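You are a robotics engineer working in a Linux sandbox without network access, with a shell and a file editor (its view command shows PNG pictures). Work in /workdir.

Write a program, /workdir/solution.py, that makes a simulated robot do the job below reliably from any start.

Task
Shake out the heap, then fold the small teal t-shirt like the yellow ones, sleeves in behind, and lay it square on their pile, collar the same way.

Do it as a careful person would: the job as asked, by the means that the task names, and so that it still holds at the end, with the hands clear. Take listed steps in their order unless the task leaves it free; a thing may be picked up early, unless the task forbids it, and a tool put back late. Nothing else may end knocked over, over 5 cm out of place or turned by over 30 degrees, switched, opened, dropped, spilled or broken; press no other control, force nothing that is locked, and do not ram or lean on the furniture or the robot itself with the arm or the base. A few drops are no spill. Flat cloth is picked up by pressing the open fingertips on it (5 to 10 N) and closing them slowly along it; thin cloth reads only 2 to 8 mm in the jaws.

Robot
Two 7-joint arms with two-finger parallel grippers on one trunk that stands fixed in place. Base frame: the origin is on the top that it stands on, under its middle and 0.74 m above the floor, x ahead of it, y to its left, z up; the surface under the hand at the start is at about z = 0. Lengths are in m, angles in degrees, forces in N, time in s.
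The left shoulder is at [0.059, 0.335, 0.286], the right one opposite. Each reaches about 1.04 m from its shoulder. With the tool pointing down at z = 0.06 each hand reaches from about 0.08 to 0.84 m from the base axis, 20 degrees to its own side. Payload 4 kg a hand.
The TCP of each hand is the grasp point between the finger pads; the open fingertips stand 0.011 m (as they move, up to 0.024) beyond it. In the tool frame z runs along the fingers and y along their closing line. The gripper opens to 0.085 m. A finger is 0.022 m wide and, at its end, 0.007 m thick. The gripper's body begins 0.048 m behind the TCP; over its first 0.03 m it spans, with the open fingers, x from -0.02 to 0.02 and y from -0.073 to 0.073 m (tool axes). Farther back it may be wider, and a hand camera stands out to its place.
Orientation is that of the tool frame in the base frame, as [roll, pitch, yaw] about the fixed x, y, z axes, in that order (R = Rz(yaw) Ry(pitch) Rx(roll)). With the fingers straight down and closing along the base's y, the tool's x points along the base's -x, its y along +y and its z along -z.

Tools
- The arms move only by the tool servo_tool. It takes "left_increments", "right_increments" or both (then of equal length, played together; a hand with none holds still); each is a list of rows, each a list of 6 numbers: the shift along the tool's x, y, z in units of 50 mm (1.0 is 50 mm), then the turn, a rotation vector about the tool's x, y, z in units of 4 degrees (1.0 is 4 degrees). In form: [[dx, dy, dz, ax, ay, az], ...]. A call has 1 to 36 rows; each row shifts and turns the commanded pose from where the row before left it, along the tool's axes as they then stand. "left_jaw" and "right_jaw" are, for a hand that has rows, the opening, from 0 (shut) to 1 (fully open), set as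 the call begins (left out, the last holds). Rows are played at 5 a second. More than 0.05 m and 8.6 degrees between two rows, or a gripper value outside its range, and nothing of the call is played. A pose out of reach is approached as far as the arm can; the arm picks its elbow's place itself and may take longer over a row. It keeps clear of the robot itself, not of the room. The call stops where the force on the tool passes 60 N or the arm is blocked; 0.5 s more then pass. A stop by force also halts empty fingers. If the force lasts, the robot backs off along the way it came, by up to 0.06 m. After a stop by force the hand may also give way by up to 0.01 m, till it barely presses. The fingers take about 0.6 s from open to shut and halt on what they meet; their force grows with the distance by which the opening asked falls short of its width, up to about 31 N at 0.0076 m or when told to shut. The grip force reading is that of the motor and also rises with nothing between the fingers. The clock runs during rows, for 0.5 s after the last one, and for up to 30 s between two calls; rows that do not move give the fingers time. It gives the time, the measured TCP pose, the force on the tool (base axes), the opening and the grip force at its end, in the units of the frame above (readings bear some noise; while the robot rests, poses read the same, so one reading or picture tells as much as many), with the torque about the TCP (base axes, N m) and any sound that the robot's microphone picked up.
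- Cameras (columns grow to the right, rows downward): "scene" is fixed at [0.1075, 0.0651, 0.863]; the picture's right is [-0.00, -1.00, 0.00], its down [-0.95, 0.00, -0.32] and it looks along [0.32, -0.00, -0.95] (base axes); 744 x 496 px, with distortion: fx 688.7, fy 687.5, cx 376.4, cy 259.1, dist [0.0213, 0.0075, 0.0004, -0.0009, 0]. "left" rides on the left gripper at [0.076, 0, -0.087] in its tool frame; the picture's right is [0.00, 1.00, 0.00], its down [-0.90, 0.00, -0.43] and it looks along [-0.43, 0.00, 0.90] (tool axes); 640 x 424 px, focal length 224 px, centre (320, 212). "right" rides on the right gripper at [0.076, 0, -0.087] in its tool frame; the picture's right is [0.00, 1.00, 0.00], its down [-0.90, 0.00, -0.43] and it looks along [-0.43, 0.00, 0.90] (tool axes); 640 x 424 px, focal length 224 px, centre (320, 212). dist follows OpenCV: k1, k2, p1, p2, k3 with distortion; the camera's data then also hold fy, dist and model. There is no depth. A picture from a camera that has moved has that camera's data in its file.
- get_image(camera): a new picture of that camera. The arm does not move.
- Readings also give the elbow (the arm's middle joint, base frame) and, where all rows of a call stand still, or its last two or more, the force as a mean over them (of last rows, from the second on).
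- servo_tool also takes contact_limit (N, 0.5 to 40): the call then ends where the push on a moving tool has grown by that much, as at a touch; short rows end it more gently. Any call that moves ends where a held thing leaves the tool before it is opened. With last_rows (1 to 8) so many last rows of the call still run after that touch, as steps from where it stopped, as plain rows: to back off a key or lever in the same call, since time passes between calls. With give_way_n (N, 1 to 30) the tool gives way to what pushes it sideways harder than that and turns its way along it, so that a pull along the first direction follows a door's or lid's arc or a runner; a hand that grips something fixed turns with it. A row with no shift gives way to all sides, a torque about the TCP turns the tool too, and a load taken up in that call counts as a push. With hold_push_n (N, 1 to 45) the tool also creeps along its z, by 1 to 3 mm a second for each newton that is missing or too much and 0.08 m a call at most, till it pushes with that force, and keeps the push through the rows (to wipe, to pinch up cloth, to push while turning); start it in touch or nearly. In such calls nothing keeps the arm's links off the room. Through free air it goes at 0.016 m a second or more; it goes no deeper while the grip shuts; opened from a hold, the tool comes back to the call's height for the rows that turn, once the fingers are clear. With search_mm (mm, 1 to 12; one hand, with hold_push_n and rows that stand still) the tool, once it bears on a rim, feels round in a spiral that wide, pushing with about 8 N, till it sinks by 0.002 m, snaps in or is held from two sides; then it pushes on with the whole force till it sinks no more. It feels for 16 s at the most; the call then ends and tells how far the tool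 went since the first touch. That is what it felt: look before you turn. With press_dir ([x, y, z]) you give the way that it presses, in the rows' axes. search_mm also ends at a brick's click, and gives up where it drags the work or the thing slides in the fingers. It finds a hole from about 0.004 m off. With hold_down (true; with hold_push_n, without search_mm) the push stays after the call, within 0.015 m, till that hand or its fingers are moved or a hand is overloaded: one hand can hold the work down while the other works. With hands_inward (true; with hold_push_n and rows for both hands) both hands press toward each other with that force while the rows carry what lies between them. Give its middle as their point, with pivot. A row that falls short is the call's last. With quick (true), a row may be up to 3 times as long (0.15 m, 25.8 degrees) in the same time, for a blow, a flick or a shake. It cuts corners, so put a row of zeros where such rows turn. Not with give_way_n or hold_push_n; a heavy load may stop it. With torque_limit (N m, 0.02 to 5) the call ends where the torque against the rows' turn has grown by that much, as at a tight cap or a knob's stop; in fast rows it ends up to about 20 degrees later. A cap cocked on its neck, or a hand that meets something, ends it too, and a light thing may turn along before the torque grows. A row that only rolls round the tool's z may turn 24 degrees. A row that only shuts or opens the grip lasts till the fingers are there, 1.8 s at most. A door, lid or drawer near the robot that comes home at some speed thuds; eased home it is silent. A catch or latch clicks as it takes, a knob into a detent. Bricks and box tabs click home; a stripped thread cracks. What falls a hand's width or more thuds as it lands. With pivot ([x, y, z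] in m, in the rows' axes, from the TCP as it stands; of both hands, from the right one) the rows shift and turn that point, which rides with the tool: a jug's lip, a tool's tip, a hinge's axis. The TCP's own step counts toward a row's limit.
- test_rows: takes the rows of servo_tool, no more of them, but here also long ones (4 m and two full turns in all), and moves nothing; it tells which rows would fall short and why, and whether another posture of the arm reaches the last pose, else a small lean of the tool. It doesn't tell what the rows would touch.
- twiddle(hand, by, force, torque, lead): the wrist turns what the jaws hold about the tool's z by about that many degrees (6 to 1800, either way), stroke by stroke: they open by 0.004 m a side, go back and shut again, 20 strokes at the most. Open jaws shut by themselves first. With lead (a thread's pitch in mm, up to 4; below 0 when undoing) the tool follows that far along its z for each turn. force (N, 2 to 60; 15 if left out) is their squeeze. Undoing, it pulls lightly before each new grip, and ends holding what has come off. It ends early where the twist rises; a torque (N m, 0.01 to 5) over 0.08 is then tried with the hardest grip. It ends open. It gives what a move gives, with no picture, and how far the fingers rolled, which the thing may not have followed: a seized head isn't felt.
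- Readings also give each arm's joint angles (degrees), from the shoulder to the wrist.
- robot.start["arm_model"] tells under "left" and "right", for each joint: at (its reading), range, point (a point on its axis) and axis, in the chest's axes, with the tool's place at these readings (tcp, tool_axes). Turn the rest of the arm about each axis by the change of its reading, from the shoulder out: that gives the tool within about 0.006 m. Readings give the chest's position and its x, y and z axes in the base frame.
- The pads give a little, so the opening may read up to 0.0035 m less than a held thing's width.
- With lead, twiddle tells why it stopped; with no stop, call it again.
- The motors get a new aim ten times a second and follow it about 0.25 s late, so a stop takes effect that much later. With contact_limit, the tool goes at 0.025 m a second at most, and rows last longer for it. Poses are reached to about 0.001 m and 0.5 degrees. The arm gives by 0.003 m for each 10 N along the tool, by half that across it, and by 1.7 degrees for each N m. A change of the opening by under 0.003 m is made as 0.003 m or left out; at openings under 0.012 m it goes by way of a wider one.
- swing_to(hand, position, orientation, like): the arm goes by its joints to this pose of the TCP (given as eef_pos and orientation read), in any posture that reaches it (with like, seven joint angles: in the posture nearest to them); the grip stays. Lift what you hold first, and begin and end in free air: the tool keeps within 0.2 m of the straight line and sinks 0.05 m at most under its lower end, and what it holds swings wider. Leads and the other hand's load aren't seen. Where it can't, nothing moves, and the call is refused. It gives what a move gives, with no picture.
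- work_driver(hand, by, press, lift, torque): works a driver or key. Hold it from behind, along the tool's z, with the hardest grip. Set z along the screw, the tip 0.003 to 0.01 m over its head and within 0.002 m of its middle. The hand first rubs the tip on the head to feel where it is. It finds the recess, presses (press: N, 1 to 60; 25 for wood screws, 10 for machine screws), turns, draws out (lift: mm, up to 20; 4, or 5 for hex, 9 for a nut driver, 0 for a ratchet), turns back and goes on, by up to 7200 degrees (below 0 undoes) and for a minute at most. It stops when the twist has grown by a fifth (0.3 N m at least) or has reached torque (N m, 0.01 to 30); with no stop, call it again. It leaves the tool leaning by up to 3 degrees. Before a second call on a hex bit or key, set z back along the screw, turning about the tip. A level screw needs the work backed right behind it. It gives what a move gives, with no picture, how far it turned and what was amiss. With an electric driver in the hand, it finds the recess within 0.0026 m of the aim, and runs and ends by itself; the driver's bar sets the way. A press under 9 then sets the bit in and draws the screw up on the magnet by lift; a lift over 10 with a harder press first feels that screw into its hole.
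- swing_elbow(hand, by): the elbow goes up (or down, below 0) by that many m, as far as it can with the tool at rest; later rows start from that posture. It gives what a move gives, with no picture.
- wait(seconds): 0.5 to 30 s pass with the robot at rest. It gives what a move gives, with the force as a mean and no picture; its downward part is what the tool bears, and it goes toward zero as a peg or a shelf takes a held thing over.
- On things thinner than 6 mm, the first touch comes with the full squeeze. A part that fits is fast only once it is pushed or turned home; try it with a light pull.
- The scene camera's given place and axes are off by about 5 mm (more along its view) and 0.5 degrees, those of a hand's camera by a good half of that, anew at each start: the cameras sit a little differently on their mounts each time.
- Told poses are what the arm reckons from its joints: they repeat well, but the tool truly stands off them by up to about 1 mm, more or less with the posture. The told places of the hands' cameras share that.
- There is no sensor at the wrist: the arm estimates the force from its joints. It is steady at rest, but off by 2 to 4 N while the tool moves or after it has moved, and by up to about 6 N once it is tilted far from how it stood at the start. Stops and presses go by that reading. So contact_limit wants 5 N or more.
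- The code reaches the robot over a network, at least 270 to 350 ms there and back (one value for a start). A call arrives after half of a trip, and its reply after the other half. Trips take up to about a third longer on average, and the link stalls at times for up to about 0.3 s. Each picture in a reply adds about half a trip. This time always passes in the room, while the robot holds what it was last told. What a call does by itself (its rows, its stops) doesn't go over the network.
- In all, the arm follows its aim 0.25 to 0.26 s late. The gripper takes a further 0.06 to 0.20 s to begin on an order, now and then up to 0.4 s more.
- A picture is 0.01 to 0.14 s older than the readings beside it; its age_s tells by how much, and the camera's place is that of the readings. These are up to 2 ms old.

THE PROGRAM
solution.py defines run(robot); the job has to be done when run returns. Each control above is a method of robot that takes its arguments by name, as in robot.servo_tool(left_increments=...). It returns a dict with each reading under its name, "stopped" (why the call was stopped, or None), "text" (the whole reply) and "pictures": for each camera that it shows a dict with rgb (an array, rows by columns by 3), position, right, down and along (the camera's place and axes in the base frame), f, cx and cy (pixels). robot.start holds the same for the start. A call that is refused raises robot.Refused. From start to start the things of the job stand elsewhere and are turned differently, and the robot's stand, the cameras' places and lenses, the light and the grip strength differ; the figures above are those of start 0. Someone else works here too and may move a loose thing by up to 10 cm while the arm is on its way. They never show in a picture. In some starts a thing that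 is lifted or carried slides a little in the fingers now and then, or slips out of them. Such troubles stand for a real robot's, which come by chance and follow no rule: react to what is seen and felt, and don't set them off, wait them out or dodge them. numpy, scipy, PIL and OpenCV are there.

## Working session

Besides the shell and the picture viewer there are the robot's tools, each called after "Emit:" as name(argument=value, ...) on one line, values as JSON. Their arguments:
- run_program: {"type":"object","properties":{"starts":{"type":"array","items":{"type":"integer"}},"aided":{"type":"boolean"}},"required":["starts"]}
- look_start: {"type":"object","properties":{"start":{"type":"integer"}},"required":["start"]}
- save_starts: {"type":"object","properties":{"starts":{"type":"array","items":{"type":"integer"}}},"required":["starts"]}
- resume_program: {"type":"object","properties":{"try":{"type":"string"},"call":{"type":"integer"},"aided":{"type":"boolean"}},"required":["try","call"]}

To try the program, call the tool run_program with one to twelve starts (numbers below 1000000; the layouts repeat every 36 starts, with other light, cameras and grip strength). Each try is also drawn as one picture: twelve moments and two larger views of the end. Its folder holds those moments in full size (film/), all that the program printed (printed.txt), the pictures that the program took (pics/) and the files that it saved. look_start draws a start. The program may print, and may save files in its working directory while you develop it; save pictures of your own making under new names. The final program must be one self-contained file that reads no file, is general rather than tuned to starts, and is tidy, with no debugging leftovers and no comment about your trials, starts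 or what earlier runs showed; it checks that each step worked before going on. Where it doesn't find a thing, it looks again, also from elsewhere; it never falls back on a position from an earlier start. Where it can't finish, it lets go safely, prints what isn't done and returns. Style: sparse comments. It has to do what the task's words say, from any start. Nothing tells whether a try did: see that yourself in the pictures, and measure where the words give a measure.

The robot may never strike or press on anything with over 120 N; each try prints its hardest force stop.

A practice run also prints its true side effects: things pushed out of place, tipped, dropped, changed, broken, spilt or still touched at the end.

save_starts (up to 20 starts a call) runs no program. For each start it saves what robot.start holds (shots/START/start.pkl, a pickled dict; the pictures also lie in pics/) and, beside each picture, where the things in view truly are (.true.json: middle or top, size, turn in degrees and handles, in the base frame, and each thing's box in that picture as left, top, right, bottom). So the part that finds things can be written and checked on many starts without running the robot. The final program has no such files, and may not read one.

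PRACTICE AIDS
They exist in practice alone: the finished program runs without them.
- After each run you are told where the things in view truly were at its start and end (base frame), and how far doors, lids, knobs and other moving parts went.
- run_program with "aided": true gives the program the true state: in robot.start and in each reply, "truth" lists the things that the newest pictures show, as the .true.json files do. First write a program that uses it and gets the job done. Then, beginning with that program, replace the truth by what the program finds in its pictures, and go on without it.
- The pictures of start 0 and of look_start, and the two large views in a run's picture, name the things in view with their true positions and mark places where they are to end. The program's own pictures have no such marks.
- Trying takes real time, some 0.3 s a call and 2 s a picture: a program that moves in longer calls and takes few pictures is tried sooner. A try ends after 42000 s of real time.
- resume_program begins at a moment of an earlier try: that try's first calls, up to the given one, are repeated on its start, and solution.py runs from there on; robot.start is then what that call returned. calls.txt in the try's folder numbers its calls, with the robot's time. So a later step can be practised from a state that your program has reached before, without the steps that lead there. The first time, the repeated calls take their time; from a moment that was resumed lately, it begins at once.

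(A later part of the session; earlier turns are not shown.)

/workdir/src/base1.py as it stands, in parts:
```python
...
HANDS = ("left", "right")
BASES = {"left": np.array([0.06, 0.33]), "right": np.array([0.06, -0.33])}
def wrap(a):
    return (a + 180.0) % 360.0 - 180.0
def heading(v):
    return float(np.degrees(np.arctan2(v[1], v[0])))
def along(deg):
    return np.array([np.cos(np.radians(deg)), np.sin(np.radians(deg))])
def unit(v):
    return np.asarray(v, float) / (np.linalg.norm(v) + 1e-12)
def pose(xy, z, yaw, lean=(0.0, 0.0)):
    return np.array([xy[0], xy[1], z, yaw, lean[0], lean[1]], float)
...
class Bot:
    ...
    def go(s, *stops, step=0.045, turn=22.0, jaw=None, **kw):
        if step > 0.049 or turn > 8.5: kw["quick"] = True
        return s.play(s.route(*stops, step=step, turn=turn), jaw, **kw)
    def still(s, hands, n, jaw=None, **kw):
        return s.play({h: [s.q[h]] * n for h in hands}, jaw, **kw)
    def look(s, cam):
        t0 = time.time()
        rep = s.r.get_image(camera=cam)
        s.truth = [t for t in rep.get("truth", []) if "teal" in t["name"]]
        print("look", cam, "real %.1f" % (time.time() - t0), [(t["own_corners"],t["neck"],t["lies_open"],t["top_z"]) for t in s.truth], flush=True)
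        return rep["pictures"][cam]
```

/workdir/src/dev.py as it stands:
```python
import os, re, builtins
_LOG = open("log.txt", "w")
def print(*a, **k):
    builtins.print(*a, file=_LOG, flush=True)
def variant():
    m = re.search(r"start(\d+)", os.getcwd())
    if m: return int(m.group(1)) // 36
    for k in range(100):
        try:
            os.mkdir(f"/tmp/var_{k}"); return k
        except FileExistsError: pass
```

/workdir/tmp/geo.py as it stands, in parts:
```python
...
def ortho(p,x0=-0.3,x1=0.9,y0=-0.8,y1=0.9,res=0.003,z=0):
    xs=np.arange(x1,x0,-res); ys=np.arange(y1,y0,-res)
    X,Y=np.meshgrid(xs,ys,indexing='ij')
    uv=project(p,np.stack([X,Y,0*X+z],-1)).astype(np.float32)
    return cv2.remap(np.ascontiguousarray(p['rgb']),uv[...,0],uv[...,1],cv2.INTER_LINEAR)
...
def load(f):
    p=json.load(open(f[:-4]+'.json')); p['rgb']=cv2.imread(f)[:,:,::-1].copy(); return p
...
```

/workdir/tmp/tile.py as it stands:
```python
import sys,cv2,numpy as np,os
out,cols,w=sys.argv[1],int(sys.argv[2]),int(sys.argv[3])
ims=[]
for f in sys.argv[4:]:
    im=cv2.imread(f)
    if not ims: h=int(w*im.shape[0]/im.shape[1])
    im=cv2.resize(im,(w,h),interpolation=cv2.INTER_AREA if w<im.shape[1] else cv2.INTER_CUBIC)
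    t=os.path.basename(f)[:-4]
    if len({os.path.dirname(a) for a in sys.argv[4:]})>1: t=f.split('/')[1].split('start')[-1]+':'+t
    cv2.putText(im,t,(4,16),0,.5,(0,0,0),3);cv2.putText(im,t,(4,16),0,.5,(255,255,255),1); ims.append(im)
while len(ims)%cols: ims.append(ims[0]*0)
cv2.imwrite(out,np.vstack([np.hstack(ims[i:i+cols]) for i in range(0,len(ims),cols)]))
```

View /workdir/tmp/a.jpg

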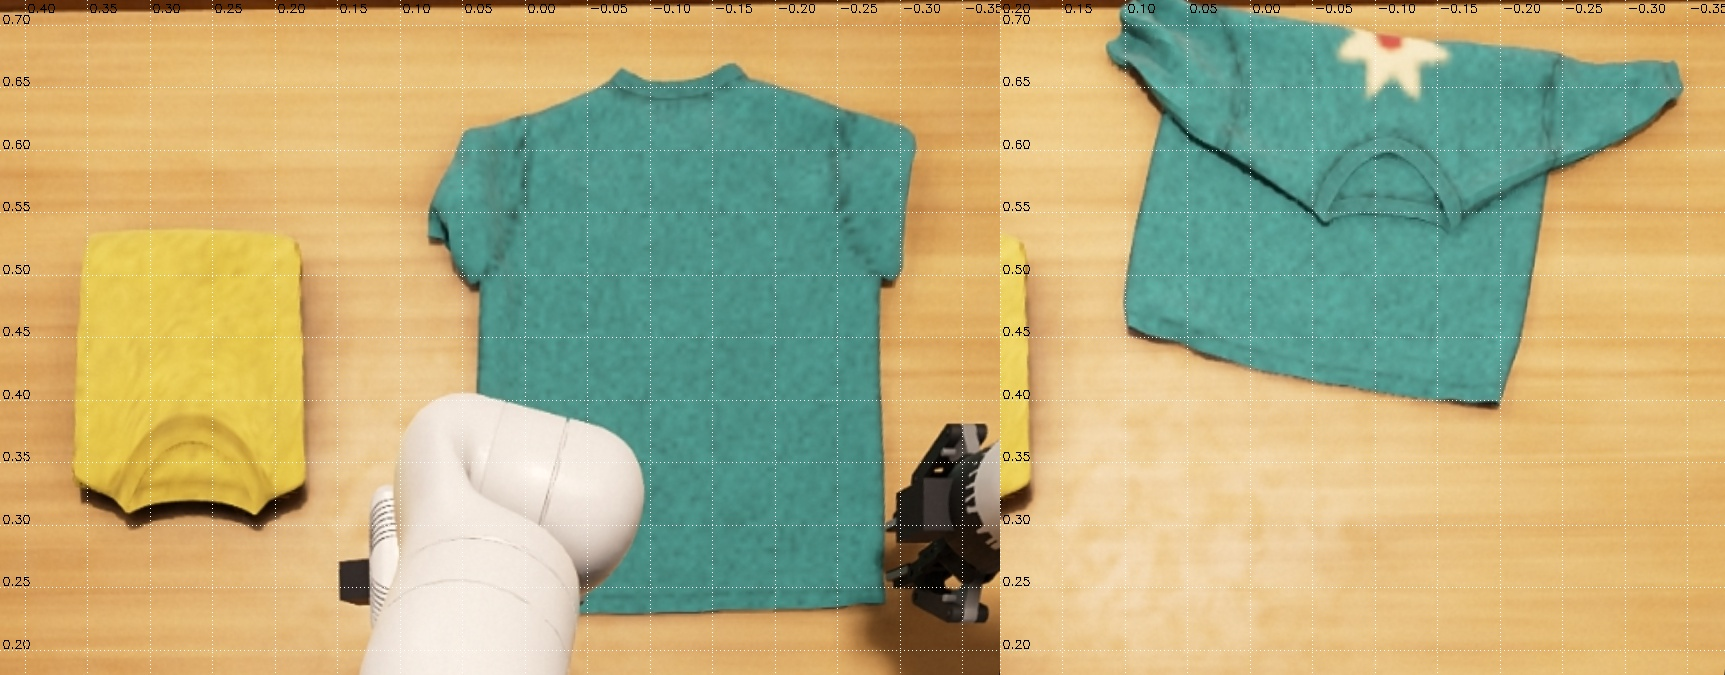

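```bash
cd /workdir; cat > src/kin.py <<'E'
SHOULDER_Z, UPPER_ARM, FOREARM, WRIST = 0.286, 0.421, 0.3144, 0.3095
TIP = 0.0248
HAND_BALLS = np.array([[0, 0, -0.005, 0.025], [0, 0.035, -0.07, 0.033], [0, -0.035, -0.07, 0.033],
                       [-0.01, 0, -0.13, 0.055], [0.078, 0, -0.10, 0.03], [0.045, 0, -0.17, 0.05],
                       [0, 0, -0.22, 0.045], [0, 0, -0.31, 0.055]])
RADII = np.r_[HAND_BALLS[:, 3], 0.045, 0.045, 0.05, 0.07, 0.05, 0.05, 0.05]

def frames(Q):
    Q = np.atleast_2d(Q)
    c, s, o = np.cos(np.radians(Q[:, 3])), np.sin(np.radians(Q[:, 3])), np.zeros(len(Q))
    tilt = Rot.from_rotvec(np.c_[Q[:, 5], -Q[:, 4], o], degrees=True).as_matrix()
    return tilt @ np.stack([c, s, o, s, -c, o, o, o, o - 1], 1).reshape(-1, 3, 3)

def from_tip(Q):
    """TCP poses that put the lowest edge of the shut fingertips at the given points."""
    Q = np.array(Q, float); flat = Q.reshape(-1, 6)
    R = frames(flat)
    edge = -0.011 * np.clip(R[:, 2, 0] / 0.25, -1, 1)
    flat[:, :3] -= R[:, :, 2] * TIP
    flat[:, :2] -= R[:, :2, 0] * edge[:, None] * 0.6
    flat[:, 2] += 0.011 * np.abs(R[:, 2, 0])
    return Q

def fixed_balls(hand):
    other = BASES["right" if hand == "left" else "left"]
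    balls = [[*other, z, 0.05] for z in (0.03, 0.1, 0.17)] + [[*other, 0.27, 0.07]]
    balls += [[0.01, 0, z, 0.06] for z in (0.03, 0.1)] + [[-0.02, 0, z, 0.03] for z in np.arange(0.2, 0.9, 0.08)]
    return np.array(balls)

def gaps(A, ra, B, rb):
    a, b = A.reshape(-1, 3).astype(np.float32), B.reshape(-1, 3).astype(np.float32)
    d = np.sqrt(np.maximum((a * a).sum(1)[:, None] + (b * b).sum(1) - 2 * a @ b.T, 0))
    d = d.reshape(len(A), len(ra), len(B), len(rb)) - ra[:, None, None].astype(np.float32)
    return (d.min(1) - rb).min(2)

def posture(hand, Q):
    """Room left to the arm's limits (m) and balls that cover the arm, with the elbow up."""
    R = frames(Q); z = R[:, :, 2]
    shoulder = np.r_[BASES[hand], SHOULDER_Z]
    wrist = Q[:, :3] - z * WRIST
    v = wrist - shoulder
    d, r = np.linalg.norm(v, axis=1), np.linalg.norm(v[:, :2], axis=1) + 1e-9
    rise = np.arctan2(v[:, 2], r) + np.arccos(np.clip((UPPER_ARM ** 2 + d * d - FOREARM ** 2) / (2 * UPPER_ARM * d), -1, 1))
    elbow = shoulder + UPPER_ARM * np.c_[v[:, :2] * (np.cos(rise) / r)[:, None], np.sin(rise)]
    fore = (wrist - elbow) / np.linalg.norm(wrist - elbow, axis=1)[:, None]
    bend = np.cross(fore, z); bend /= np.linalg.norm(bend, axis=1)[:, None] + 1e-9
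    angle = lambda a, b: np.degrees(np.arccos(np.clip((a * b).sum(1), -1, 1)))
    j5 = angle(bend, np.c_[-v[:, 1] / r, v[:, 0] / r, 0 * r])
    j6, j7 = angle(fore, z), angle(np.cross(z, bend), R[:, :, 0])
    out = Q[:, :2] - BASES[hand]
    turn = np.abs(wrap(Q[:, 3] - np.degrees(np.arctan2(out[:, 1], out[:, 0]))))
    balls = Q[:, None, :3] + np.einsum("nij,kj->nki", R, HAND_BALLS[:, :3])
    links = [wrist + (elbow - wrist) * t for t in (0.25, 0.5, 0.75, 1)] + [elbow + (shoulder - elbow) * t for t in (0.25, 0.5, 0.75)]
    own = (np.linalg.norm(balls[:, :, :2] - BASES[hand], axis=2) - HAND_BALLS[:, 3]).min(1) - 0.07
    balls = np.concatenate([balls, np.stack(links, 1)], 1)
    fixed = fixed_balls(hand)
    room = np.min([0.722 - d, d - 0.262, r - 0.15, own, 0.002 * (112 - j6), 0.002 * (j6 - 10), 0.001 * (125 - j5),
                   0.001 * (150 - j7), 0.001 * (155 - turn), gaps(balls, RADII, fixed[None, :, :3], fixed[:, 3])[:, 0] - 0.01], 0)
    return room, balls

def strain(room):
    return np.maximum(0.03 - room, 0) ** 2 * 1500 + np.maximum(-room, 0) * 300

def two_hand_poses(stops, orders=(0, 1), keep=10):
    """stops: (a, b, z, pinch). Returns cost, order, list of {hand: tip pose}."""
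    best = (np.inf, None, None)
    for order in orders:
        total, picks = np.zeros((2, 2)), []
        for a, b, z, pinch in stops:
            ends = (a, b) if order == 0 else (b, a)
            out, side = [g.ravel() for g in np.meshgrid([-30, -15, 0, 10, 20, 30, 40], [0] if pinch else [-35, -18, 0, 18, 35])]
            options = []
            for i, hand in enumerate(HANDS):
                inward = unit(np.subtract(ends[1 - i], ends[i]))
                lean = out[:, None] * inward + side[:, None] * [-inward[1], inward[0]]
                Q = np.array([[*ends[i], z, heading(inward) + flip, *l] for flip in (0, 180) for l in lean])
                room, balls = posture(hand, from_tip(Q))
                cost = (strain(room).reshape(2, -1) + ((out - 5) / 35) ** 2 * (1 if pinch else 0.3) + (side / 35) ** 2 * 0.5)
                top = (np.argsort(cost, 1)[:, :keep] + [[0], [len(out)]]).ravel()
                options.append((Q[top], cost.ravel()[top], balls[top]))
            (Ql, cl, bl), (Qr, cr, br) = options
            n = len(Ql) // 2
            both = (cl[:, None] + cr + strain(gaps(bl, RADII, br, RADII) - 0.005)).reshape(2, n, 2, n).transpose(0, 2, 1, 3).reshape(2, 2, -1)
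            total += both.min(2)
            picks.append((Ql.reshape(2, n, 6), Qr.reshape(2, n, 6), both.argmin(2), n))
        i, j = np.unravel_index(total.argmin(), (2, 2))
        if total[i, j] < best[0]:
            best = (total[i, j], order, [dict(left=Ql[i, k[i, j] // n], right=Qr[j, k[i, j] % n]) for Ql, Qr, k, n in picks])
    return best
E
cat > src/e1.py <<'E'
def T(stop,dz=0): return {h:from_tip(q+[0,0,dz,0,0,0]) for h,q in stop.items()}
def pinch(b,stop,w=0.03,z=0.002):
    b.go(T(stop,0.1),jaw=w,step=0.1)
    b.go(T(stop,0.03),T(stop,z),turn=8)
    b.still(HANDS,2,hold_push_n=7)
    b.still(HANDS,1,jaw=0,hold_push_n=7)
def park(b):
    b.go(dict(left=pose([.42,.25],.25,-30),right=pose([.42,-.42],.25,60)),step=.1)
def fold(b,a0,b0,a1,b1,h,orders=(0,1),w=.03):
    a0,b0,a1,b1=map(np.array,(a0,b0,a1,b1))
    c,o,st=two_hand_poses([(a0,b0,0,True),(a1,b1,0.012,True)],orders)
    print(c,o,st)
    pinch(b,st[0],w)
    n=max(8,int(np.linalg.norm(a1-a0)/0.025))
    stops=[]
    for t in np.arange(1,n+1)/n:
        s=(1-np.cos(np.pi*t))/2
        stops.append(T({k:st[0][k]+(st[1][k]-st[0][k])*s+[0,0,h*np.linalg.norm(st[1][k][:2]-st[0][k][:2])/2*np.sin(np.pi*t),0,0,0] for k in HANDS}))
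    b.go(*stops,turn=8)
    b.look("left");b.look("right")
    b.still(HANDS,1,jaw=0.03)
    b.go(T(st[1],.1),turn=8)
    park(b); b.look("scene")
def run(robot):
    b = Bot(robot)
    b.go(dict(left=pose([.3,.1],.25,90),right=pose([.4,-.35],.25,-90)),step=.1)
    park(b)
    yc=-0.123
    def m(p,s): return [p[0],2*(yc+s*0.092)-p[1]-s*0.0]
    A,B=[0.245,0.033],[0.585,0.05]
    fold(b,A,B,m(A,1),m(B,1),0.75)
    A,B=[0.247,-0.279],[0.585,-0.298]
    fold(b,A,B,m(A,-1),m(B,-1),0.75)
E
cat src/base1.py src/kin.py src/dev.py src/e1.py > solution.py; cat src/base1.py src/kin.py > tmp/k.py; cd tmp; python3 -c "
from k import *
np.set_printoptions(precision=3,suppress=True)
t=time.time()
for s in [([0.245,0.033],[0.585,0.05],[0.245,-0.095],[0.585,-0.11]),([0.247,-0.279],[0.585,-0.298],[0.247,-0.15],[0.585,-0.13]),([.24,-.04],[.24,-.2],[.62,-.04],[.62,-.2])]:
  print(two_hand_poses([(s[0],s[1],0,1),(s[2],s[3],0,1)]))
print(time.time()-t)"
```

```text
(np.float64(0.23704389881069415), 0, [{'left': array([0.245, 0.033, 0.   , 2.862, 0.   , 0.   ]), 'right': array([ 0.585,  0.05 ,  0.   ,  2.862,  0.   , -0.   ])}, {'left': array([ 0.245, -0.095,  0.   , -2.526,  9.99 , -0.441]), 'right': array([  0.585,  -0.11 ,   0.   , 357.474,  -9.99 ,   0.441])}])
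(np.float64(0.3877551020408163), 0, [{'left': array([  0.247,  -0.279,   0.   ,  -3.217, -14.976,   0.842]), 'right': array([  0.585,  -0.298,   0.   , 356.783,  -0.   ,   0.   ])}, {'left': array([ 0.247, -0.15 ,  0.   ,  3.386,  9.983,  0.591]), 'right': array([ 0.585, -0.13 ,  0.   ,  3.386,  0.   , -0.   ])}])
(np.float64(3.1783303630855366), 0, [{'left': array([  0.24,  -0.04,   0.  ,  90.  ,   0.  , -20.  ]), 'right': array([  0.24,  -0.2 ,   0.  ,  90.  ,  -0.  , -15.  ])}, {'left': array([  0.62,  -0.04,   0.  ,  90.  ,   0.  , -10.  ]), 'right': array([ 0.62, -0.2 ,  0.  , 90.  ,  0.  , 10.  ])}])
0.01499032974243164
```

```bash
cd /workdir; sed -i 's|Q = np.array(\[\[\*ends\[i\], z, heading(inward) + flip, \*l\] for flip in (0, 180) for l in lean\])|yaws = [unwound(hand, pose(ends[i], z, heading(inward) + flip))[3] for flip in (0, 180)]\n                Q = np.array([[*ends[i], z, yaw, *l] for yaw in yaws for l in lean])|' src/kin.py; grep -n yaws src/kin.py; cat src/base1.py src/kin.py src/dev.py src/e1.py > solution.py
```

```text
76:                yaws = [unwound(hand, pose(ends[i], z, heading(inward) + flip))[3] for flip in (0, 180)]
77:                Q = np.array([[*ends[i], z, yaw, *l] for yaw in yaws for l in lean])
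```

Emit:
resume_program(try="runs/009_start0", call=38, aided=true)

```text
start 0: the program ran to its end; ended at 116 s after 24 calls; force stops 0; side effects: none; picture: runs/010_start0/film.png
truly, at the start (base frame, m): small teal t-shirt middle [0.406, -0.019, 0.031], its own corners (two of the hem, then the upper outer ends) [[0.439, -0.012, 0.008], [0.415, -0.002, 0.001], [0.36, 0.074, 0.001], [0.42, -0.122, 0.002]], the middle of its top edge [0.361, -0.03, 0.002], 21% lying open; folded yellow t-shirt middle [0.414, 0.267, 0.031], turned 88.0 degrees; folded yellow t-shirt middle [0.415, 0.277, 0.01], turned 86.0 degrees
truly, at the end (base frame, m): small teal t-shirt middle [0.453, -0.13, 0.008], its own corners (two of the hem, then the upper outer ends) [[0.24, -0.146, 0.009], [0.231, -0.116, 0.014], [0.545, -0.091, 0.009], [0.583, -0.187, 0.013]], the middle of its top edge [0.652, -0.125, 0.002], 49% lying open; folded yellow t-shirt middle [0.414, 0.267, 0.031], turned 88.0 degrees; folded yellow t-shirt middle [0.415, 0.277, 0.01], turned 86.0 degrees
```

```bash
cd /workdir; d=$(ls -d runs/*|tail -1); grep -v "^look [lr]" $d/log.txt | grep -v "^ " | cut -c1-250 ;  python3 tmp/tile.py tmp/a.jpg 3 640 $(ls $d/pics/*.png | tail -6)
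```

```text
servo 3 t 74.1 real 1  l:[0.3, 0.0999, 0.2511] F[-1.4, -0.4, -1.1] w0.0301 g0.0 r:[0.4007, -0.3499, 0.25] F[0.1, -0.8, 0.0] w0.0304 g0.2
servo 8 t 77.5 real 2  l:[0.4204, 0.2496, 0.2508] F[-2.0, 0.5, -1.4] w0.0301 g0.2 r:[0.4193, -0.4198, 0.2501] F[1.3, -0.3, 0.8] w0.0304 g0.1
0.23704389881069415 0 [{'left': array([0.245     , 0.033     , 0.        , 2.86240523, 0.        ,
servo 6 t 80.8 real 2  l:[0.2458, 0.0342, 0.1231] F[0.3, 0.5, 0.0] w0.0301 g0.1 r:[0.5884, 0.049, 0.1263] F[-0.3, -1.4, 0.1] w0.0304 g0.1
servo 3 t 83.0 real 9  l:[0.244, 0.0321, 0.0269] F[-1.8, 0.1, 0.7] w0.0301 g0.1 r:[0.5837, 0.0504, 0.0264] F[1.5, -0.8, 2.0] w0.0304 g0.2
servo 2 t 84.4 real 10  l:[0.2442, 0.0311, 0.0256] F[-1.5, 1.4, 8.1] w0.0304 g0.4 r:[0.5838, 0.0506, 0.0261] F[0.4, -1.7, 5.6] w0.0304 g0.7
servo 1 t 86.2 real 16  l:[0.2451, 0.0303, 0.0263] F[-0.3, 0.9, 5.6] w0.0025 g31.1 r:[0.5843, 0.0509, 0.0268] F[0.3, -2.0, 7.3] w0.0037 g30.7
servo 8 t 88.7 real 20  l:[0.2444, -0.093, 0.0339] F[-0.2, -0.1, 1.8] w0.0025 g30.9 r:[0.5842, -0.1123, 0.0347] F[0.6, 0.1, 1.1] w0.0037 g31.3
servo 1 t 91.6 real 15  l:[0.2443, -0.0928, 0.0343] F[-0.6, -0.4, 0.3] w0.0304 g0.0 r:[0.584, -0.1119, 0.0344] F[1.1, -0.3, 0.6] w0.0295 g0.1
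servo 3 t 93.3 real 8  l:[0.2457, -0.0949, 0.139] F[-0.2, 1.1, 0.2] w0.0304 g0.1 r:[0.5849, -0.1127, 0.1383] F[-0.9, -0.8, -0.9] w0.0295 g0.1
servo 5 t 96.1 real 2  l:[0.4215, 0.2499, 0.2496] F[0.4, 0.0, 0.1] w0.0304 g0.1 r:[0.4201, -0.4205, 0.2491] F[0.0, 0.5, -0.3] w0.0295 g0.0
look scene real 0.8 [([[0.228, -0.27, 0.01], [0.235, -0.1, 0.019], [0.549, -0.089, 0.009], [0.576, -0.253, 0.001]], [0.654, -0.115, 0.002], 0.69, 0.031)]
0.3877551020408163 0 [{'left': array([  0.247     ,  -0.279     ,   0.        ,  -3.21738265,
servo 6 t 100.1 real 2  l:[0.2447, -0.2788, 0.1279] F[0.5, -0.1, -1.2] w0.0304 g0.0 r:[0.5855, -0.2988, 0.1246] F[0.2, -0.7, -0.8] w0.0295 g0.1
servo 3 t 102.3 real 9  l:[0.2458, -0.2787, 0.0284] F[0.1, 0.2, -0.3] w0.0304 g0.1 r:[0.585, -0.2975, 0.0283] F[-1.1, -1.4, 5.8] w0.0295 g0.1
servo 2 t 103.6 real 10  l:[0.2459, -0.2797, 0.0275] F[0.3, 1.0, 7.2] w0.0307 g1.1 r:[0.5851, -0.2973, 0.0282] F[-1.4, -1.8, 6.8] w0.0295 g0.3
servo 1 t 105.0 real 21  l:[0.2459, -0.2791, 0.0282] F[-0.1, 1.2, 7.0] w0.0019 g30.4 r:[0.5862, -0.2974, 0.0286] F[-0.3, 0.2, 6.8] w0.0037 g31.3
servo 8 t 107.6 real 44  l:[0.2459, -0.1503, 0.0335] F[-1.2, 1.5, 1.7] w0.0019 g30.5 r:[0.5842, -0.1315, 0.0347] F[0.5, -0.8, 2.9] w0.0028 g31.3
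servo 1 t 110.2 real 15  l:[0.2458, -0.1505, 0.0336] F[-1.1, 1.7, 1.7] w0.0295 g0.0 r:[0.5845, -0.1322, 0.0338] F[0.8, 0.1, 1.3] w0.0301 g0.0
servo 3 t 112.7 real 10  l:[0.2469, -0.1512, 0.1373] F[-0.4, 0.2, -0.8] w0.0301 g0.1 r:[0.5853, -0.1323, 0.136] F[0.1, -1.3, -0.6] w0.0301 g0.1
servo 5 t 115.5 real 1  l:[0.4198, 0.2509, 0.2505] F[0.1, 1.6, -1.4] w0.0301 g0.1 r:[0.4212, -0.4208, 0.2506] F[-0.2, -0.5, 0.3] w0.0301 g0.0
look scene real 1.0 [([[0.24, -0.146, 0.009], [0.231, -0.116, 0.014], [0.545, -0.091, 0.009], [0.583, -0.187, 0.013]], [0.652, -0.125, 0.002], 0.49, 0.032)]
```

View /workdir/tmp/a.jpg

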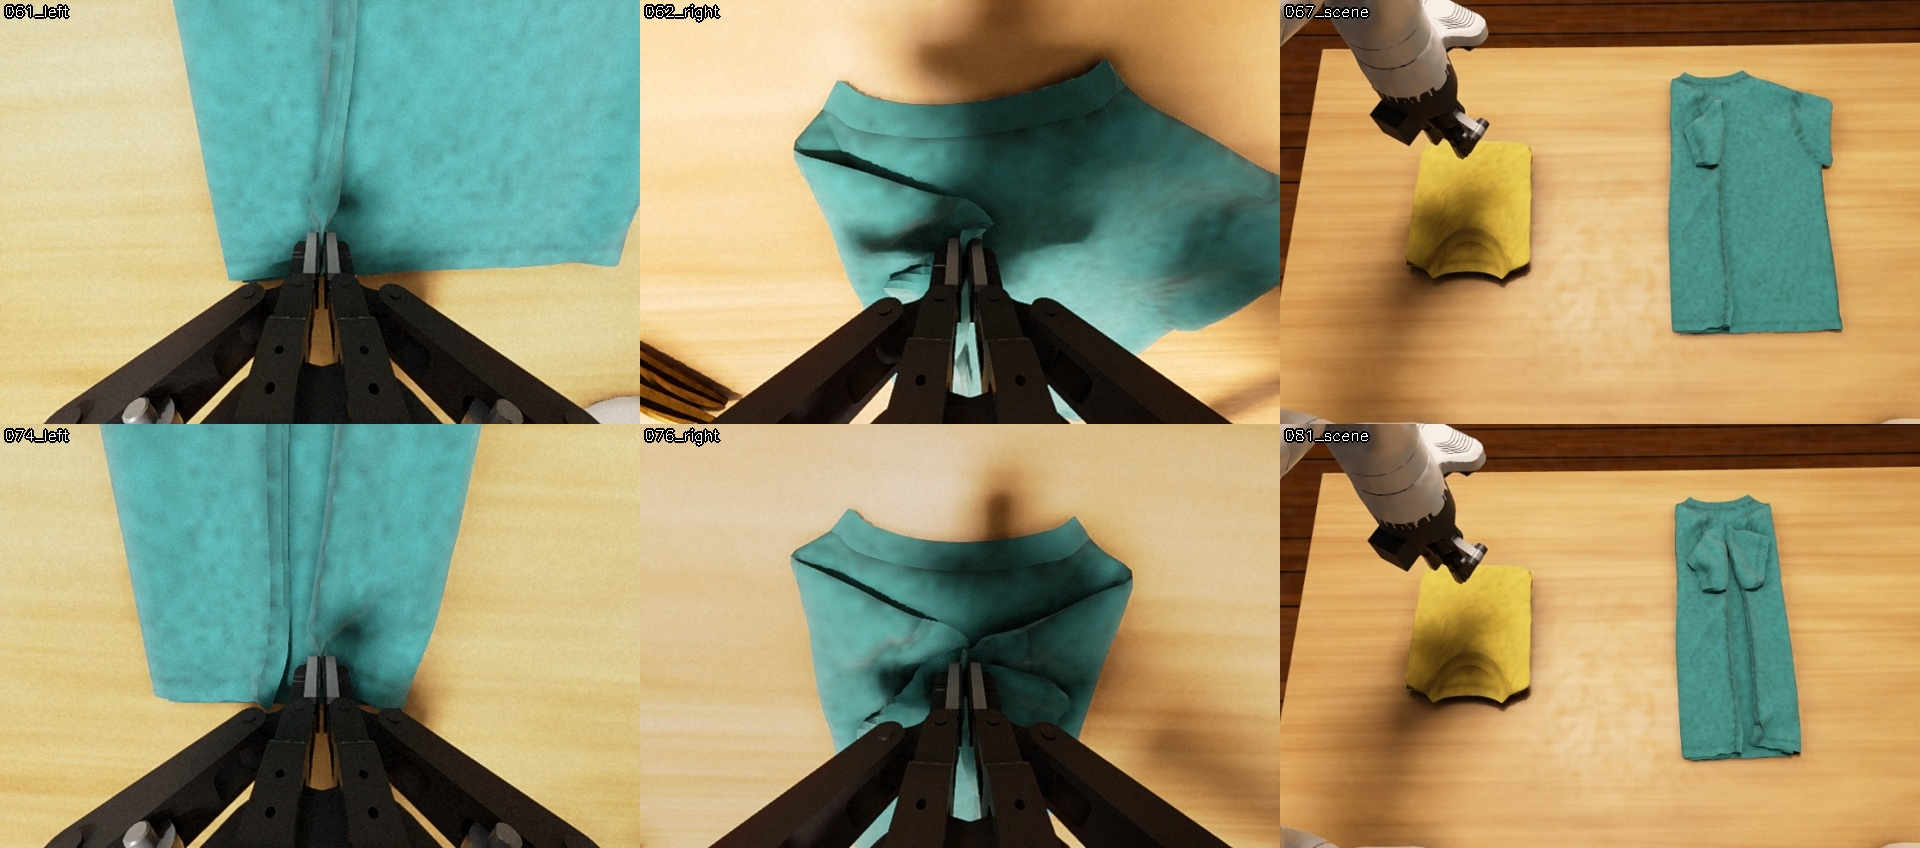

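```bash
cd /workdir; python3 - <<'E'
s=open('src/e1.py').read()
s=s[:s.index('def run')]+'''def run(robot):
    b = Bot(robot)
    A,B=np.array([0.232,-0.056]),np.array([0.237,-0.205])
    fold(b,A,B,[.597,-0.053],[.602,-0.202],0.7,(0,),.04)
    A,B=np.array([0.617,-0.056]),np.array([0.617,-0.199])
    up=along(178); lf=along(88); c=np.array([.414,.27])+up*0.085; s=0.072
    c_,o,st=two_hand_poses([(A,B,0,True),(A-[.1,0],B-[.1,0],.2,False),(A-[.1,0],B-[.1,0],.29,False),(c-up*.2+lf*s,c-up*.2-lf*s,.29,False),(c-up*.2+lf*s,c-up*.2-lf*s,.24,False),(c+lf*s,c-lf*s,.055,True)],(0,))
    pinch(b,st[0],0.045,0.008)
    b.look("left");b.look("right");b.look("scene")
    b.go(T(st[1]),T(st[2]),turn=8,step=.03)
    b.look("scene")
    b.go(T(st[3]),turn=8,step=.03)
    b.look("scene")
    b.go(T(st[4]),T(st[5]),turn=8,step=.02)
    b.look("scene");b.look("left")
    b.still(HANDS,1,jaw=0.04)
    b.go(T(st[5],.1),turn=8)
    b.go(dict(left=pose([.45,.45],.25,-90),right=pose([.42,.05],.2,90,[0,25])),step=.1)
    b.look("scene");b.look("right")
'''
open('src/e1.py','w').write(s)
E
cat src/base1.py src/kin.py src/dev.py src/e1.py > solution.py; tail -1 runs/010_start0/calls.txt; cat > tmp/a.py <<'E'
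from geo import *
o=ortho(load('runs/010_start0/pics/081_scene.png'),.18,.72,-.38,.1,.001,0.003).astype(int)
m=o[...,1]>o[...,0]
for x in [.225,.23,.235,.24,.25,.3,.4,.5,.6,.62,.63,.64,.65,.66]:
    r=np.nonzero(m[int((.72-x)/.001)])[0]; print(x,(.1-r[[0,-1]]*.001).round(3) if len(r) else '')
E
python3 tmp/a.py
```

```text
62 115.8 s get_image
0.225 [-0.058 -0.112]
0.23 [-0.048 -0.2  ]
0.235 [-0.047 -0.218]
0.24 [-0.047 -0.219]
0.25 [-0.047 -0.22 ]
0.3 [-0.046 -0.222]
0.4 [-0.046 -0.221]
0.5 [-0.052 -0.217]
0.6 [-0.053 -0.214]
0.62 [-0.054 -0.213]
0.63 [-0.054 -0.213]
0.64 [-0.054 -0.212]
0.65 [-0.064 -0.199]
0.66 [-0.077 -0.183]
```

```bash
cd /workdir; sed -i 's/\[0.232,-0.056\]/[0.232,-0.06]/; s/\[0.237,-0.205\]/[0.236,-0.207]/; s/\[.597,-0.053\],\[.602,-0.202\]/[.605,-0.06],[.605,-0.207]/; s/\[0.617,-0.056\]/[0.617,-0.064]/; s/\[0.617,-0.199\]/[0.617,-0.204]/' src/e1.py; cat src/base1.py src/kin.py src/dev.py src/e1.py > solution.py
```

```text
(no output)
```

Emit:
resume_program(try="runs/010_start0", call=62, aided=true)

```text
start 0: the program ran to its end; ended at 169 s after 30 calls; force stops 0; side effects: none; picture: runs/011_start0/film.png
truly, at the start (base frame, m): small teal t-shirt middle [0.406, -0.019, 0.031], its own corners (two of the hem, then the upper outer ends) [[0.439, -0.012, 0.008], [0.415, -0.002, 0.001], [0.36, 0.074, 0.001], [0.42, -0.122, 0.002]], the middle of its top edge [0.361, -0.03, 0.002], 21% lying open; folded yellow t-shirt middle [0.414, 0.267, 0.031], turned 88.0 degrees; folded yellow t-shirt middle [0.415, 0.277, 0.01], turned 86.0 degrees
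truly, at the end (base frame, m): small teal t-shirt middle [0.435, 0.295, 0.059], its own corners (two of the hem, then the upper outer ends) [[0.304, 0.258, 0.056], [0.301, 0.287, 0.052], [0.42, 0.313, 0.075], [0.547, 0.274, 0.009]], the middle of its top edge [0.399, 0.328, 0.088], 29% lying open; folded yellow t-shirt middle [0.413, 0.267, 0.031], turned 88.0 degrees; folded yellow t-shirt middle [0.415, 0.277, 0.01], turned 86.0 degrees
```

```bash
cd /workdir; d=$(ls -d runs/*|tail -1); grep -v "^look [lr]" $d/log.txt | grep -v "^ " | cut -c1-250 ;  python3 tmp/tile.py tmp/a.jpg 4 500 $(ls $d/pics/*.png | tail -12)
```

```text
9.001322975850918 0 [{'left': array([ 2.32000000e-01, -6.00000000e-02,  0.00000000e+00,  9.15586842e+01,
servo 7 t 119.8 real 2  l:[0.2311, -0.0574, 0.1276] F[-0.1, 0.1, -1.6] w0.04 g0.0 r:[0.2352, -0.207, 0.1274] F[0.1, -1.4, -0.2] w0.04 g0.0
servo 3 t 121.6 real 4  l:[0.2314, -0.0571, 0.0294] F[-1.1, 1.2, 1.2] w0.04 g0.1 r:[0.2362, -0.2069, 0.029] F[1.2, 0.2, -0.6] w0.04 g0.0
servo 2 t 122.9 real 9  l:[0.2316, -0.0588, 0.0277] F[-0.6, 1.8, 3.8] w0.04 g0.8 r:[0.2365, -0.207, 0.0265] F[0.0, 1.7, 4.8] w0.04 g0.2
servo 1 t 124.4 real 12  l:[0.2325, -0.0585, 0.0287] F[-0.4, 1.5, 5.6] w0.0043 g30.5 r:[0.2381, -0.2075, 0.0281] F[2.4, 1.0, 8.8] w0.0028 g30.7
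servo 14 t 128.0 real 32  l:[0.6045, -0.0573, 0.0375] F[-0.2, 0.6, 1.4] w0.0043 g30.6 r:[0.604, -0.2076, 0.0346] F[-1.7, -1.0, 3.1] w0.0028 g30.7
servo 1 t 130.6 real 16  l:[0.6039, -0.0568, 0.0364] F[0.2, 1.0, 0.8] w0.0304 g0.1 r:[0.6032, -0.2078, 0.0335] F[-0.8, -0.6, 1.7] w0.0295 g0.0
servo 3 t 132.8 real 12  l:[0.6054, -0.0579, 0.1383] F[0.0, -0.9, -2.8] w0.0304 g0.1 r:[0.6049, -0.2063, 0.139] F[-1.5, -0.7, 0.3] w0.0295 g0.1
servo 7 t 135.7 real 2  l:[0.4205, 0.2515, 0.249] F[0.7, 1.3, 0.3] w0.0304 g0.0 r:[0.4198, -0.4201, 0.2493] F[0.6, 0.1, -0.4] w0.0295 g0.0
look scene real 0.9 [([[0.622, -0.144, 0.009], [0.632, -0.115, 0.005], [0.531, -0.098, 0.009], [0.568, -0.193, 0.009]], [0.636, -0.13, 0.002], 0.25, 0.049)]
servo 7 t 140.0 real 2  l:[0.6189, -0.0607, 0.1279] F[-1.0, 0.7, 0.1] w0.0453 g0.1 r:[0.6172, -0.2037, 0.1264] F[-0.8, -0.1, 0.0] w0.045 g0.2
servo 3 t 142.2 real 11  l:[0.6156, -0.063, 0.0346] F[0.4, 0.2, 0.8] w0.0453 g0.0 r:[0.6181, -0.2035, 0.0354] F[-1.3, 0.5, 1.8] w0.045 g0.0
servo 2 t 143.5 real 11  l:[0.6161, -0.0636, 0.0313] F[0.6, 1.3, 3.4] w0.0456 g0.7 r:[0.6182, -0.2035, 0.0318] F[-1.0, -0.3, 2.1] w0.045 g0.5
servo 1 t 145.6 real 24  l:[0.6171, -0.0647, 0.0322] F[-0.2, 2.8, 6.2] w0.0043 g31.3 r:[0.6187, -0.203, 0.0319] F[-2.5, -1.2, 6.2] w0.004 g30.4
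look scene real 7.5 [([[0.629, -0.149, 0.009], [0.636, -0.111, 0.016], [0.539, -0.097, 0.009], [0.575, -0.192, 0.008]], [0.642, -0.129, 0.004], 0.24, 0.038)]
servo 11 t 150.8 real 39  l:[0.5166, -0.0635, 0.3121] F[-0.6, 2.2, -1.3] w0.0043 g30.8 r:[0.5143, -0.2024, 0.3116] F[0.3, 0.0, 0.6] w0.004 g31.0
look scene real 3.0 [([[0.532, -0.156, 0.288], [0.542, -0.101, 0.289], [0.503, -0.091, 0.195], [0.532, -0.139, 0.092]], [0.554, -0.087, 0.231], 0.11, 0.309)]
servo 14 t 155.2 real 31  l:[0.5319, 0.3379, 0.3165] F[-1.2, 0.5, -0.6] w0.0043 g31.2 r:[0.5281, 0.1869, 0.3172] F[-1.8, -0.8, 0.7] w0.004 g30.4
look scene real 3.2 [([[0.543, 0.242, 0.305], [0.557, 0.305, 0.29], [0.521, 0.315, 0.197], [0.555, 0.265, 0.105]], [0.571, 0.324, 0.233], 0.12, 0.32)]
servo 17 t 160.1 real 45  l:[0.3308, 0.3471, 0.0832] F[0.2, -0.1, 1.0] w0.0043 g31.1 r:[0.3255, 0.2008, 0.082] F[0.6, 0.2, 0.4] w0.004 g31.2
look scene real 5.6 [([[0.349, 0.24, 0.066], [0.352, 0.31, 0.073], [0.416, 0.313, 0.073], [0.547, 0.276, 0.012]], [0.392, 0.329, 0.084], 0.25, 0.11)]
servo 1 t 162.6 real 19  l:[0.3313, 0.3472, 0.0822] F[-1.1, 1.0, 0.9] w0.0403 g0.0 r:[0.3259, 0.2009, 0.0826] F[-0.1, 0.0, 0.1] w0.04 g0.1
servo 3 t 164.1 real 12  l:[0.3313, 0.3475, 0.1829] F[0.8, 1.9, -0.9] w0.0403 g0.1 r:[0.3265, 0.2017, 0.1815] F[-0.5, 0.0, -0.5] w0.04 g0.1
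servo 9 t 167.9 real 3  l:[0.451, 0.4493, 0.25] F[1.3, 0.4, 0.9] w0.0403 g0.0 r:[0.4194, 0.0498, 0.1996] F[-2.6, 1.4, 0.4] w0.04 g0.0
look scene real 0.9 [([[0.304, 0.258, 0.056], [0.301, 0.287, 0.052], [0.42, 0.313, 0.075], [0.547, 0.274, 0.009]], [0.399, 0.328, 0.088], 0.29, 0.112)]
```

View /workdir/tmp/a.jpg

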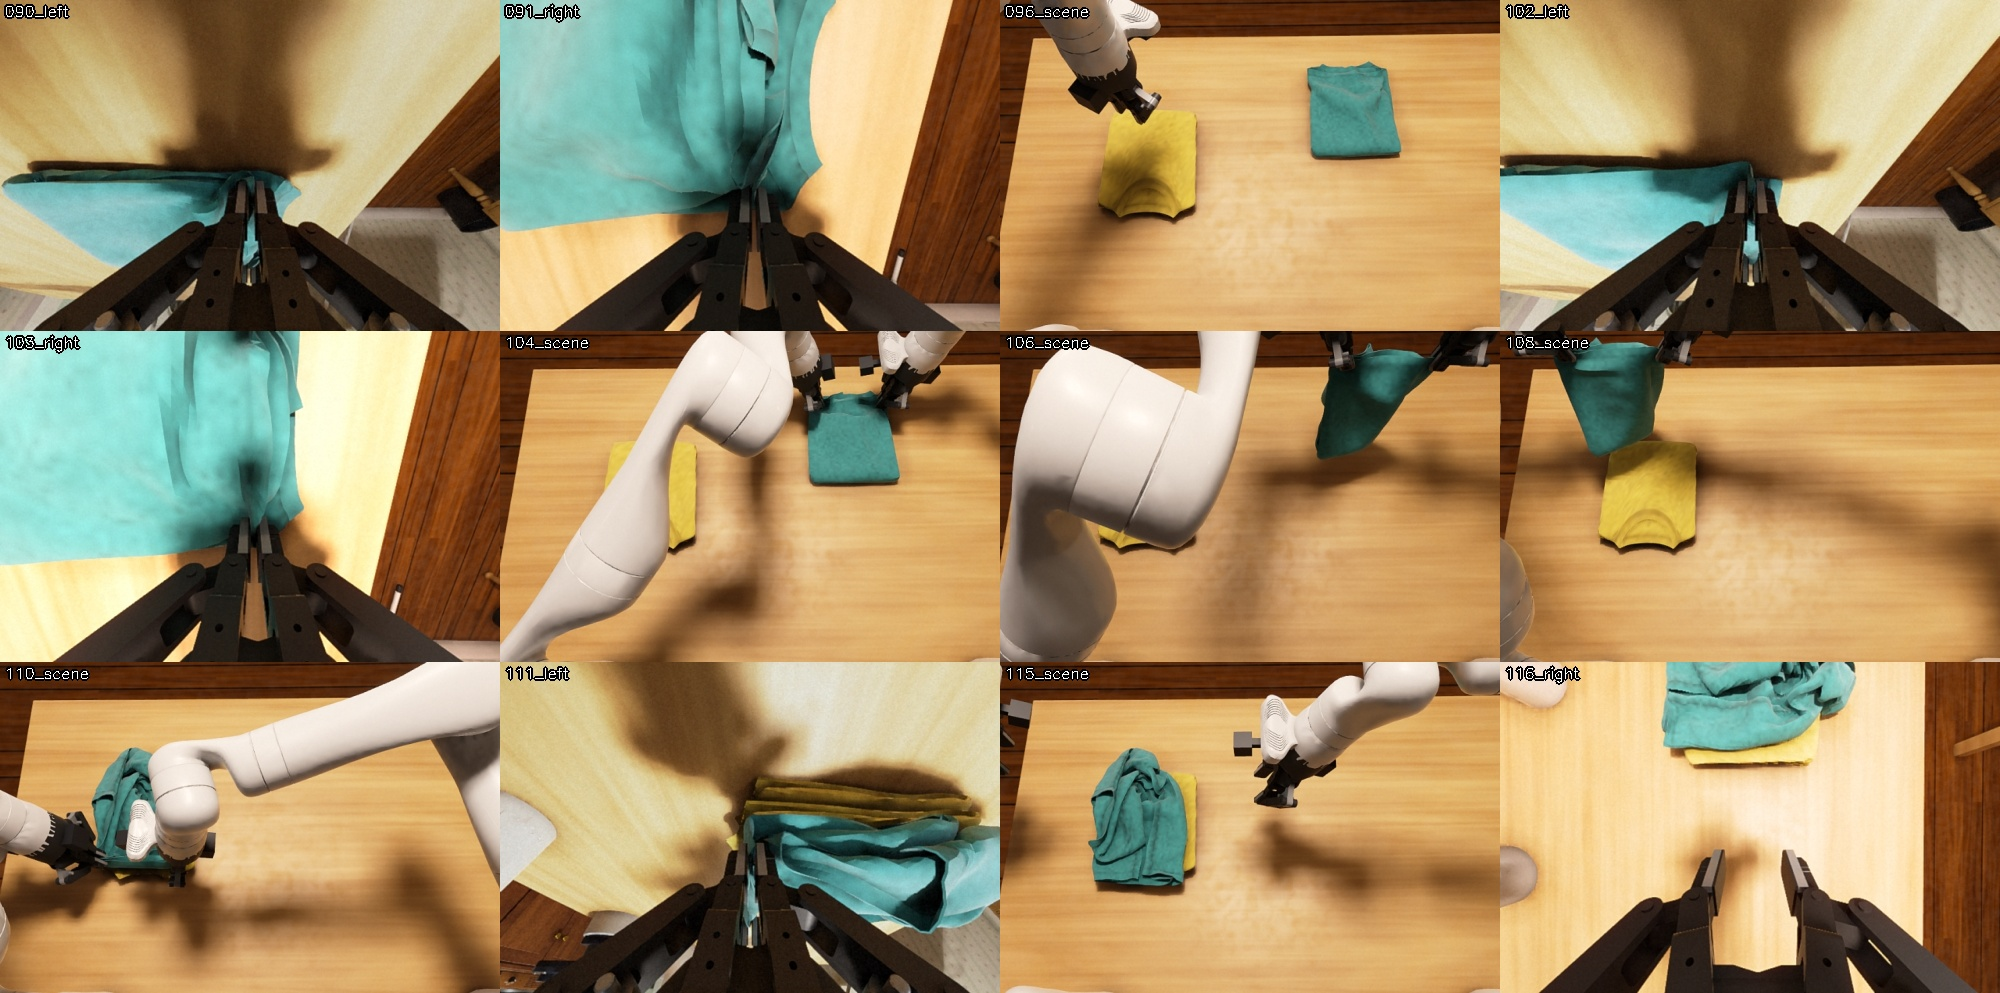

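```bash
cd /workdir; python3 - <<'E'
s=open('src/e1.py').read()
s=s[:s.index('def run')]+'''def run(robot):
    b = Bot(robot)
    A,B=np.array([0.632,-0.063]),np.array([0.632,-0.204])
    up=along(178); lf=along(88); c=np.array([.414,.27])+up*0.085; s=0.072
    def at(u,z,p=False): return (c-up*u+lf*s,c-up*u-lf*s,z,p)
    c_,o,st=two_hand_poses([(A,B,0,True),(A-[.1,0],B-[.1,0],.2,False),(A-[.25,0],B-[.25,0],.47,False),at(0,.47),at(-0.01,.445),at(.195,.245),at(0,.06,True)],(0,))
    print(c_,st)
    pinch(b,st[0],0.035,0.004)
    b.look("left");b.look("right")
    b.go(T(st[1]),T(st[2]),turn=8,step=.03)
    b.look("scene")
    b.go(T(st[3]),turn=8,step=.025)
    b.look("scene");b.look("left");b.look("right")
    b.go(T(st[4]),T(st[5]),turn=8,step=.025)
    b.look("scene");b.look("left")
    b.go(T(st[6]),turn=8,step=.025)
    b.look("left");b.look("right")
    b.still(HANDS,1,jaw=0.035)
    b.go(T(st[6],.1),turn=8)
    b.go(dict(left=pose([.45,.45],.25,-90),right=pose([.42,.12],.15,-90,[0,15])),step=.1)
    b.look("scene");b.look("right")
'''
open('src/e1.py','w').write(s)
E
cat src/base1.py src/kin.py src/dev.py src/e1.py > solution.py
```

```text
(no output)
```

Emit:
resume_program(try="runs/010_start0", call=62, aided=true)

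```text
start 0: the program ran to its end; ended at 157 s after 23 calls; force stops 0; side effects: none; picture: runs/012_start0/film.png
truly, at the start (base frame, m): small teal t-shirt middle [0.406, -0.019, 0.031], its own corners (two of the hem, then the upper outer ends) [[0.439, -0.012, 0.008], [0.415, -0.002, 0.001], [0.36, 0.074, 0.001], [0.42, -0.122, 0.002]], the middle of its top edge [0.361, -0.03, 0.002], 21% lying open; folded yellow t-shirt middle [0.414, 0.267, 0.031], turned 88.0 degrees; folded yellow t-shirt middle [0.415, 0.277, 0.01], turned 86.0 degrees
truly, at the end (base frame, m): small teal t-shirt middle [0.382, 0.285, 0.055], its own corners (two of the hem, then the upper outer ends) [[0.264, 0.283, 0.019], [0.304, 0.322, 0.042], [0.41, 0.327, 0.056], [0.419, 0.19, 0.043]], the middle of its top edge [0.342, 0.282, 0.075], 24% lying open; folded yellow t-shirt middle [0.413, 0.267, 0.031], turned 88.0 degrees; folded yellow t-shirt middle [0.415, 0.277, 0.01], turned 86.0 degrees
```

```bash
cd /workdir; d=$(ls -d runs/*|tail -1); grep -v "^look [lr]" $d/log.txt | grep -v "^ " | cut -c1-250 ;  python3 tmp/tile.py tmp/a.jpg 4 500 $(ls $d/pics/*.png | tail -12)
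```

```text
1.6291958779229512 [{'left': array([ 6.32e-01, -6.30e-02,  0.00e+00,  9.00e+01,  0.00e+00, -2.00e+01]), 'right': array([ 0.632, -0.204,  0.   , 90.   ,  0.   , 10.   ])}, {'left': array([ 5.32e-01, -6.30e-02,  2.00e-01,  9.00e+01,  0.00e+00, -2.00e+0
servo 7 t 119.9 real 2  l:[0.6318, -0.061, 0.1277] F[-0.8, 2.0, -0.9] w0.0347 g0.0 r:[0.6313, -0.2037, 0.1279] F[-1.5, -0.5, 0.4] w0.0347 g0.0
servo 3 t 121.4 real 3  l:[0.6318, -0.0601, 0.0307] F[-0.1, 0.4, 0.8] w0.0347 g0.1 r:[0.6323, -0.2032, 0.0303] F[-0.1, 0.2, 0.1] w0.0347 g0.3
servo 2 t 122.7 real 8  l:[0.6326, -0.062, 0.0289] F[-1.9, 0.6, 4.2] w0.0347 g0.4 r:[0.6323, -0.2031, 0.028] F[-1.6, -0.2, 7.7] w0.0353 g1.3
servo 1 t 124.2 real 14  l:[0.632, -0.0642, 0.0296] F[-2.4, -0.6, 7.1] w0.0037 g30.4 r:[0.6323, -0.2025, 0.0291] F[0.1, -0.4, 6.1] w0.0019 g30.8
servo 19 t 130.8 real 51  l:[0.3832, -0.0633, 0.4918] F[-1.2, 1.2, -0.7] w0.0037 g30.5 r:[0.3736, -0.2024, 0.49] F[-0.4, 1.3, 1.1] w0.0019 g31.1
look scene real 3.8 [([[0.363, -0.127, 0.067], [0.363, -0.1, 0.067], [0.35, -0.062, 0.354], [0.345, -0.219, 0.341]], [0.396, -0.128, 0.468], 0.07, 0.482)]
servo 17 t 135.8 real 35  l:[0.3222, 0.3444, 0.4958] F[0.4, 0.8, 0.4] w0.0037 g30.6 r:[0.3249, 0.1949, 0.4952] F[-1.9, -0.3, -0.9] w0.0019 g31.1
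look scene real 3.5 [([[0.307, 0.286, 0.082], [0.306, 0.318, 0.071], [0.3, 0.35, 0.35], [0.309, 0.182, 0.353]], [0.341, 0.28, 0.473], 0.08, 0.488)]
servo 14 t 141.8 real 35  l:[0.5266, 0.3372, 0.2727] F[-0.8, -0.2, -0.8] w0.0037 g31.3 r:[0.5201, 0.1927, 0.2714] F[-1.4, 1.4, 1.3] w0.0019 g30.8
look scene real 3.3 [([[0.264, 0.28, 0.017], [0.304, 0.322, 0.042], [0.456, 0.352, 0.147], [0.473, 0.18, 0.131]], [0.536, 0.274, 0.245], 0.31, 0.265)]
servo 11 t 146.7 real 45  l:[0.3315, 0.3478, 0.0877] F[0.7, -0.5, 1.4] w0.0037 g30.7 r:[0.3276, 0.2011, 0.0845] F[-1.5, 0.6, 0.5] w0.0019 g31.2
servo 1 t 150.0 real 26  l:[0.3318, 0.3479, 0.0866] F[0.2, -0.1, 1.1] w0.0357 g0.0 r:[0.3275, 0.2011, 0.0847] F[-1.7, 0.0, 0.0] w0.0353 g0.1
servo 3 t 151.6 real 15  l:[0.3311, 0.3464, 0.1874] F[-0.4, 1.6, -0.8] w0.0357 g0.1 r:[0.3265, 0.2015, 0.1868] F[0.1, 0.8, -0.7] w0.0353 g0.1
servo 9 t 155.3 real 8  l:[0.4515, 0.4506, 0.2492] F[-0.7, 0.6, -0.9] w0.0357 g0.1 r:[0.4207, 0.1204, 0.1501] F[-1.4, 0.0, 1.1] w0.0353 g0.2
look scene real 0.9 [([[0.264, 0.283, 0.019], [0.304, 0.322, 0.042], [0.41, 0.327, 0.056], [0.419, 0.19, 0.043]], [0.342, 0.282, 0.075], 0.24, 0.096)]
```

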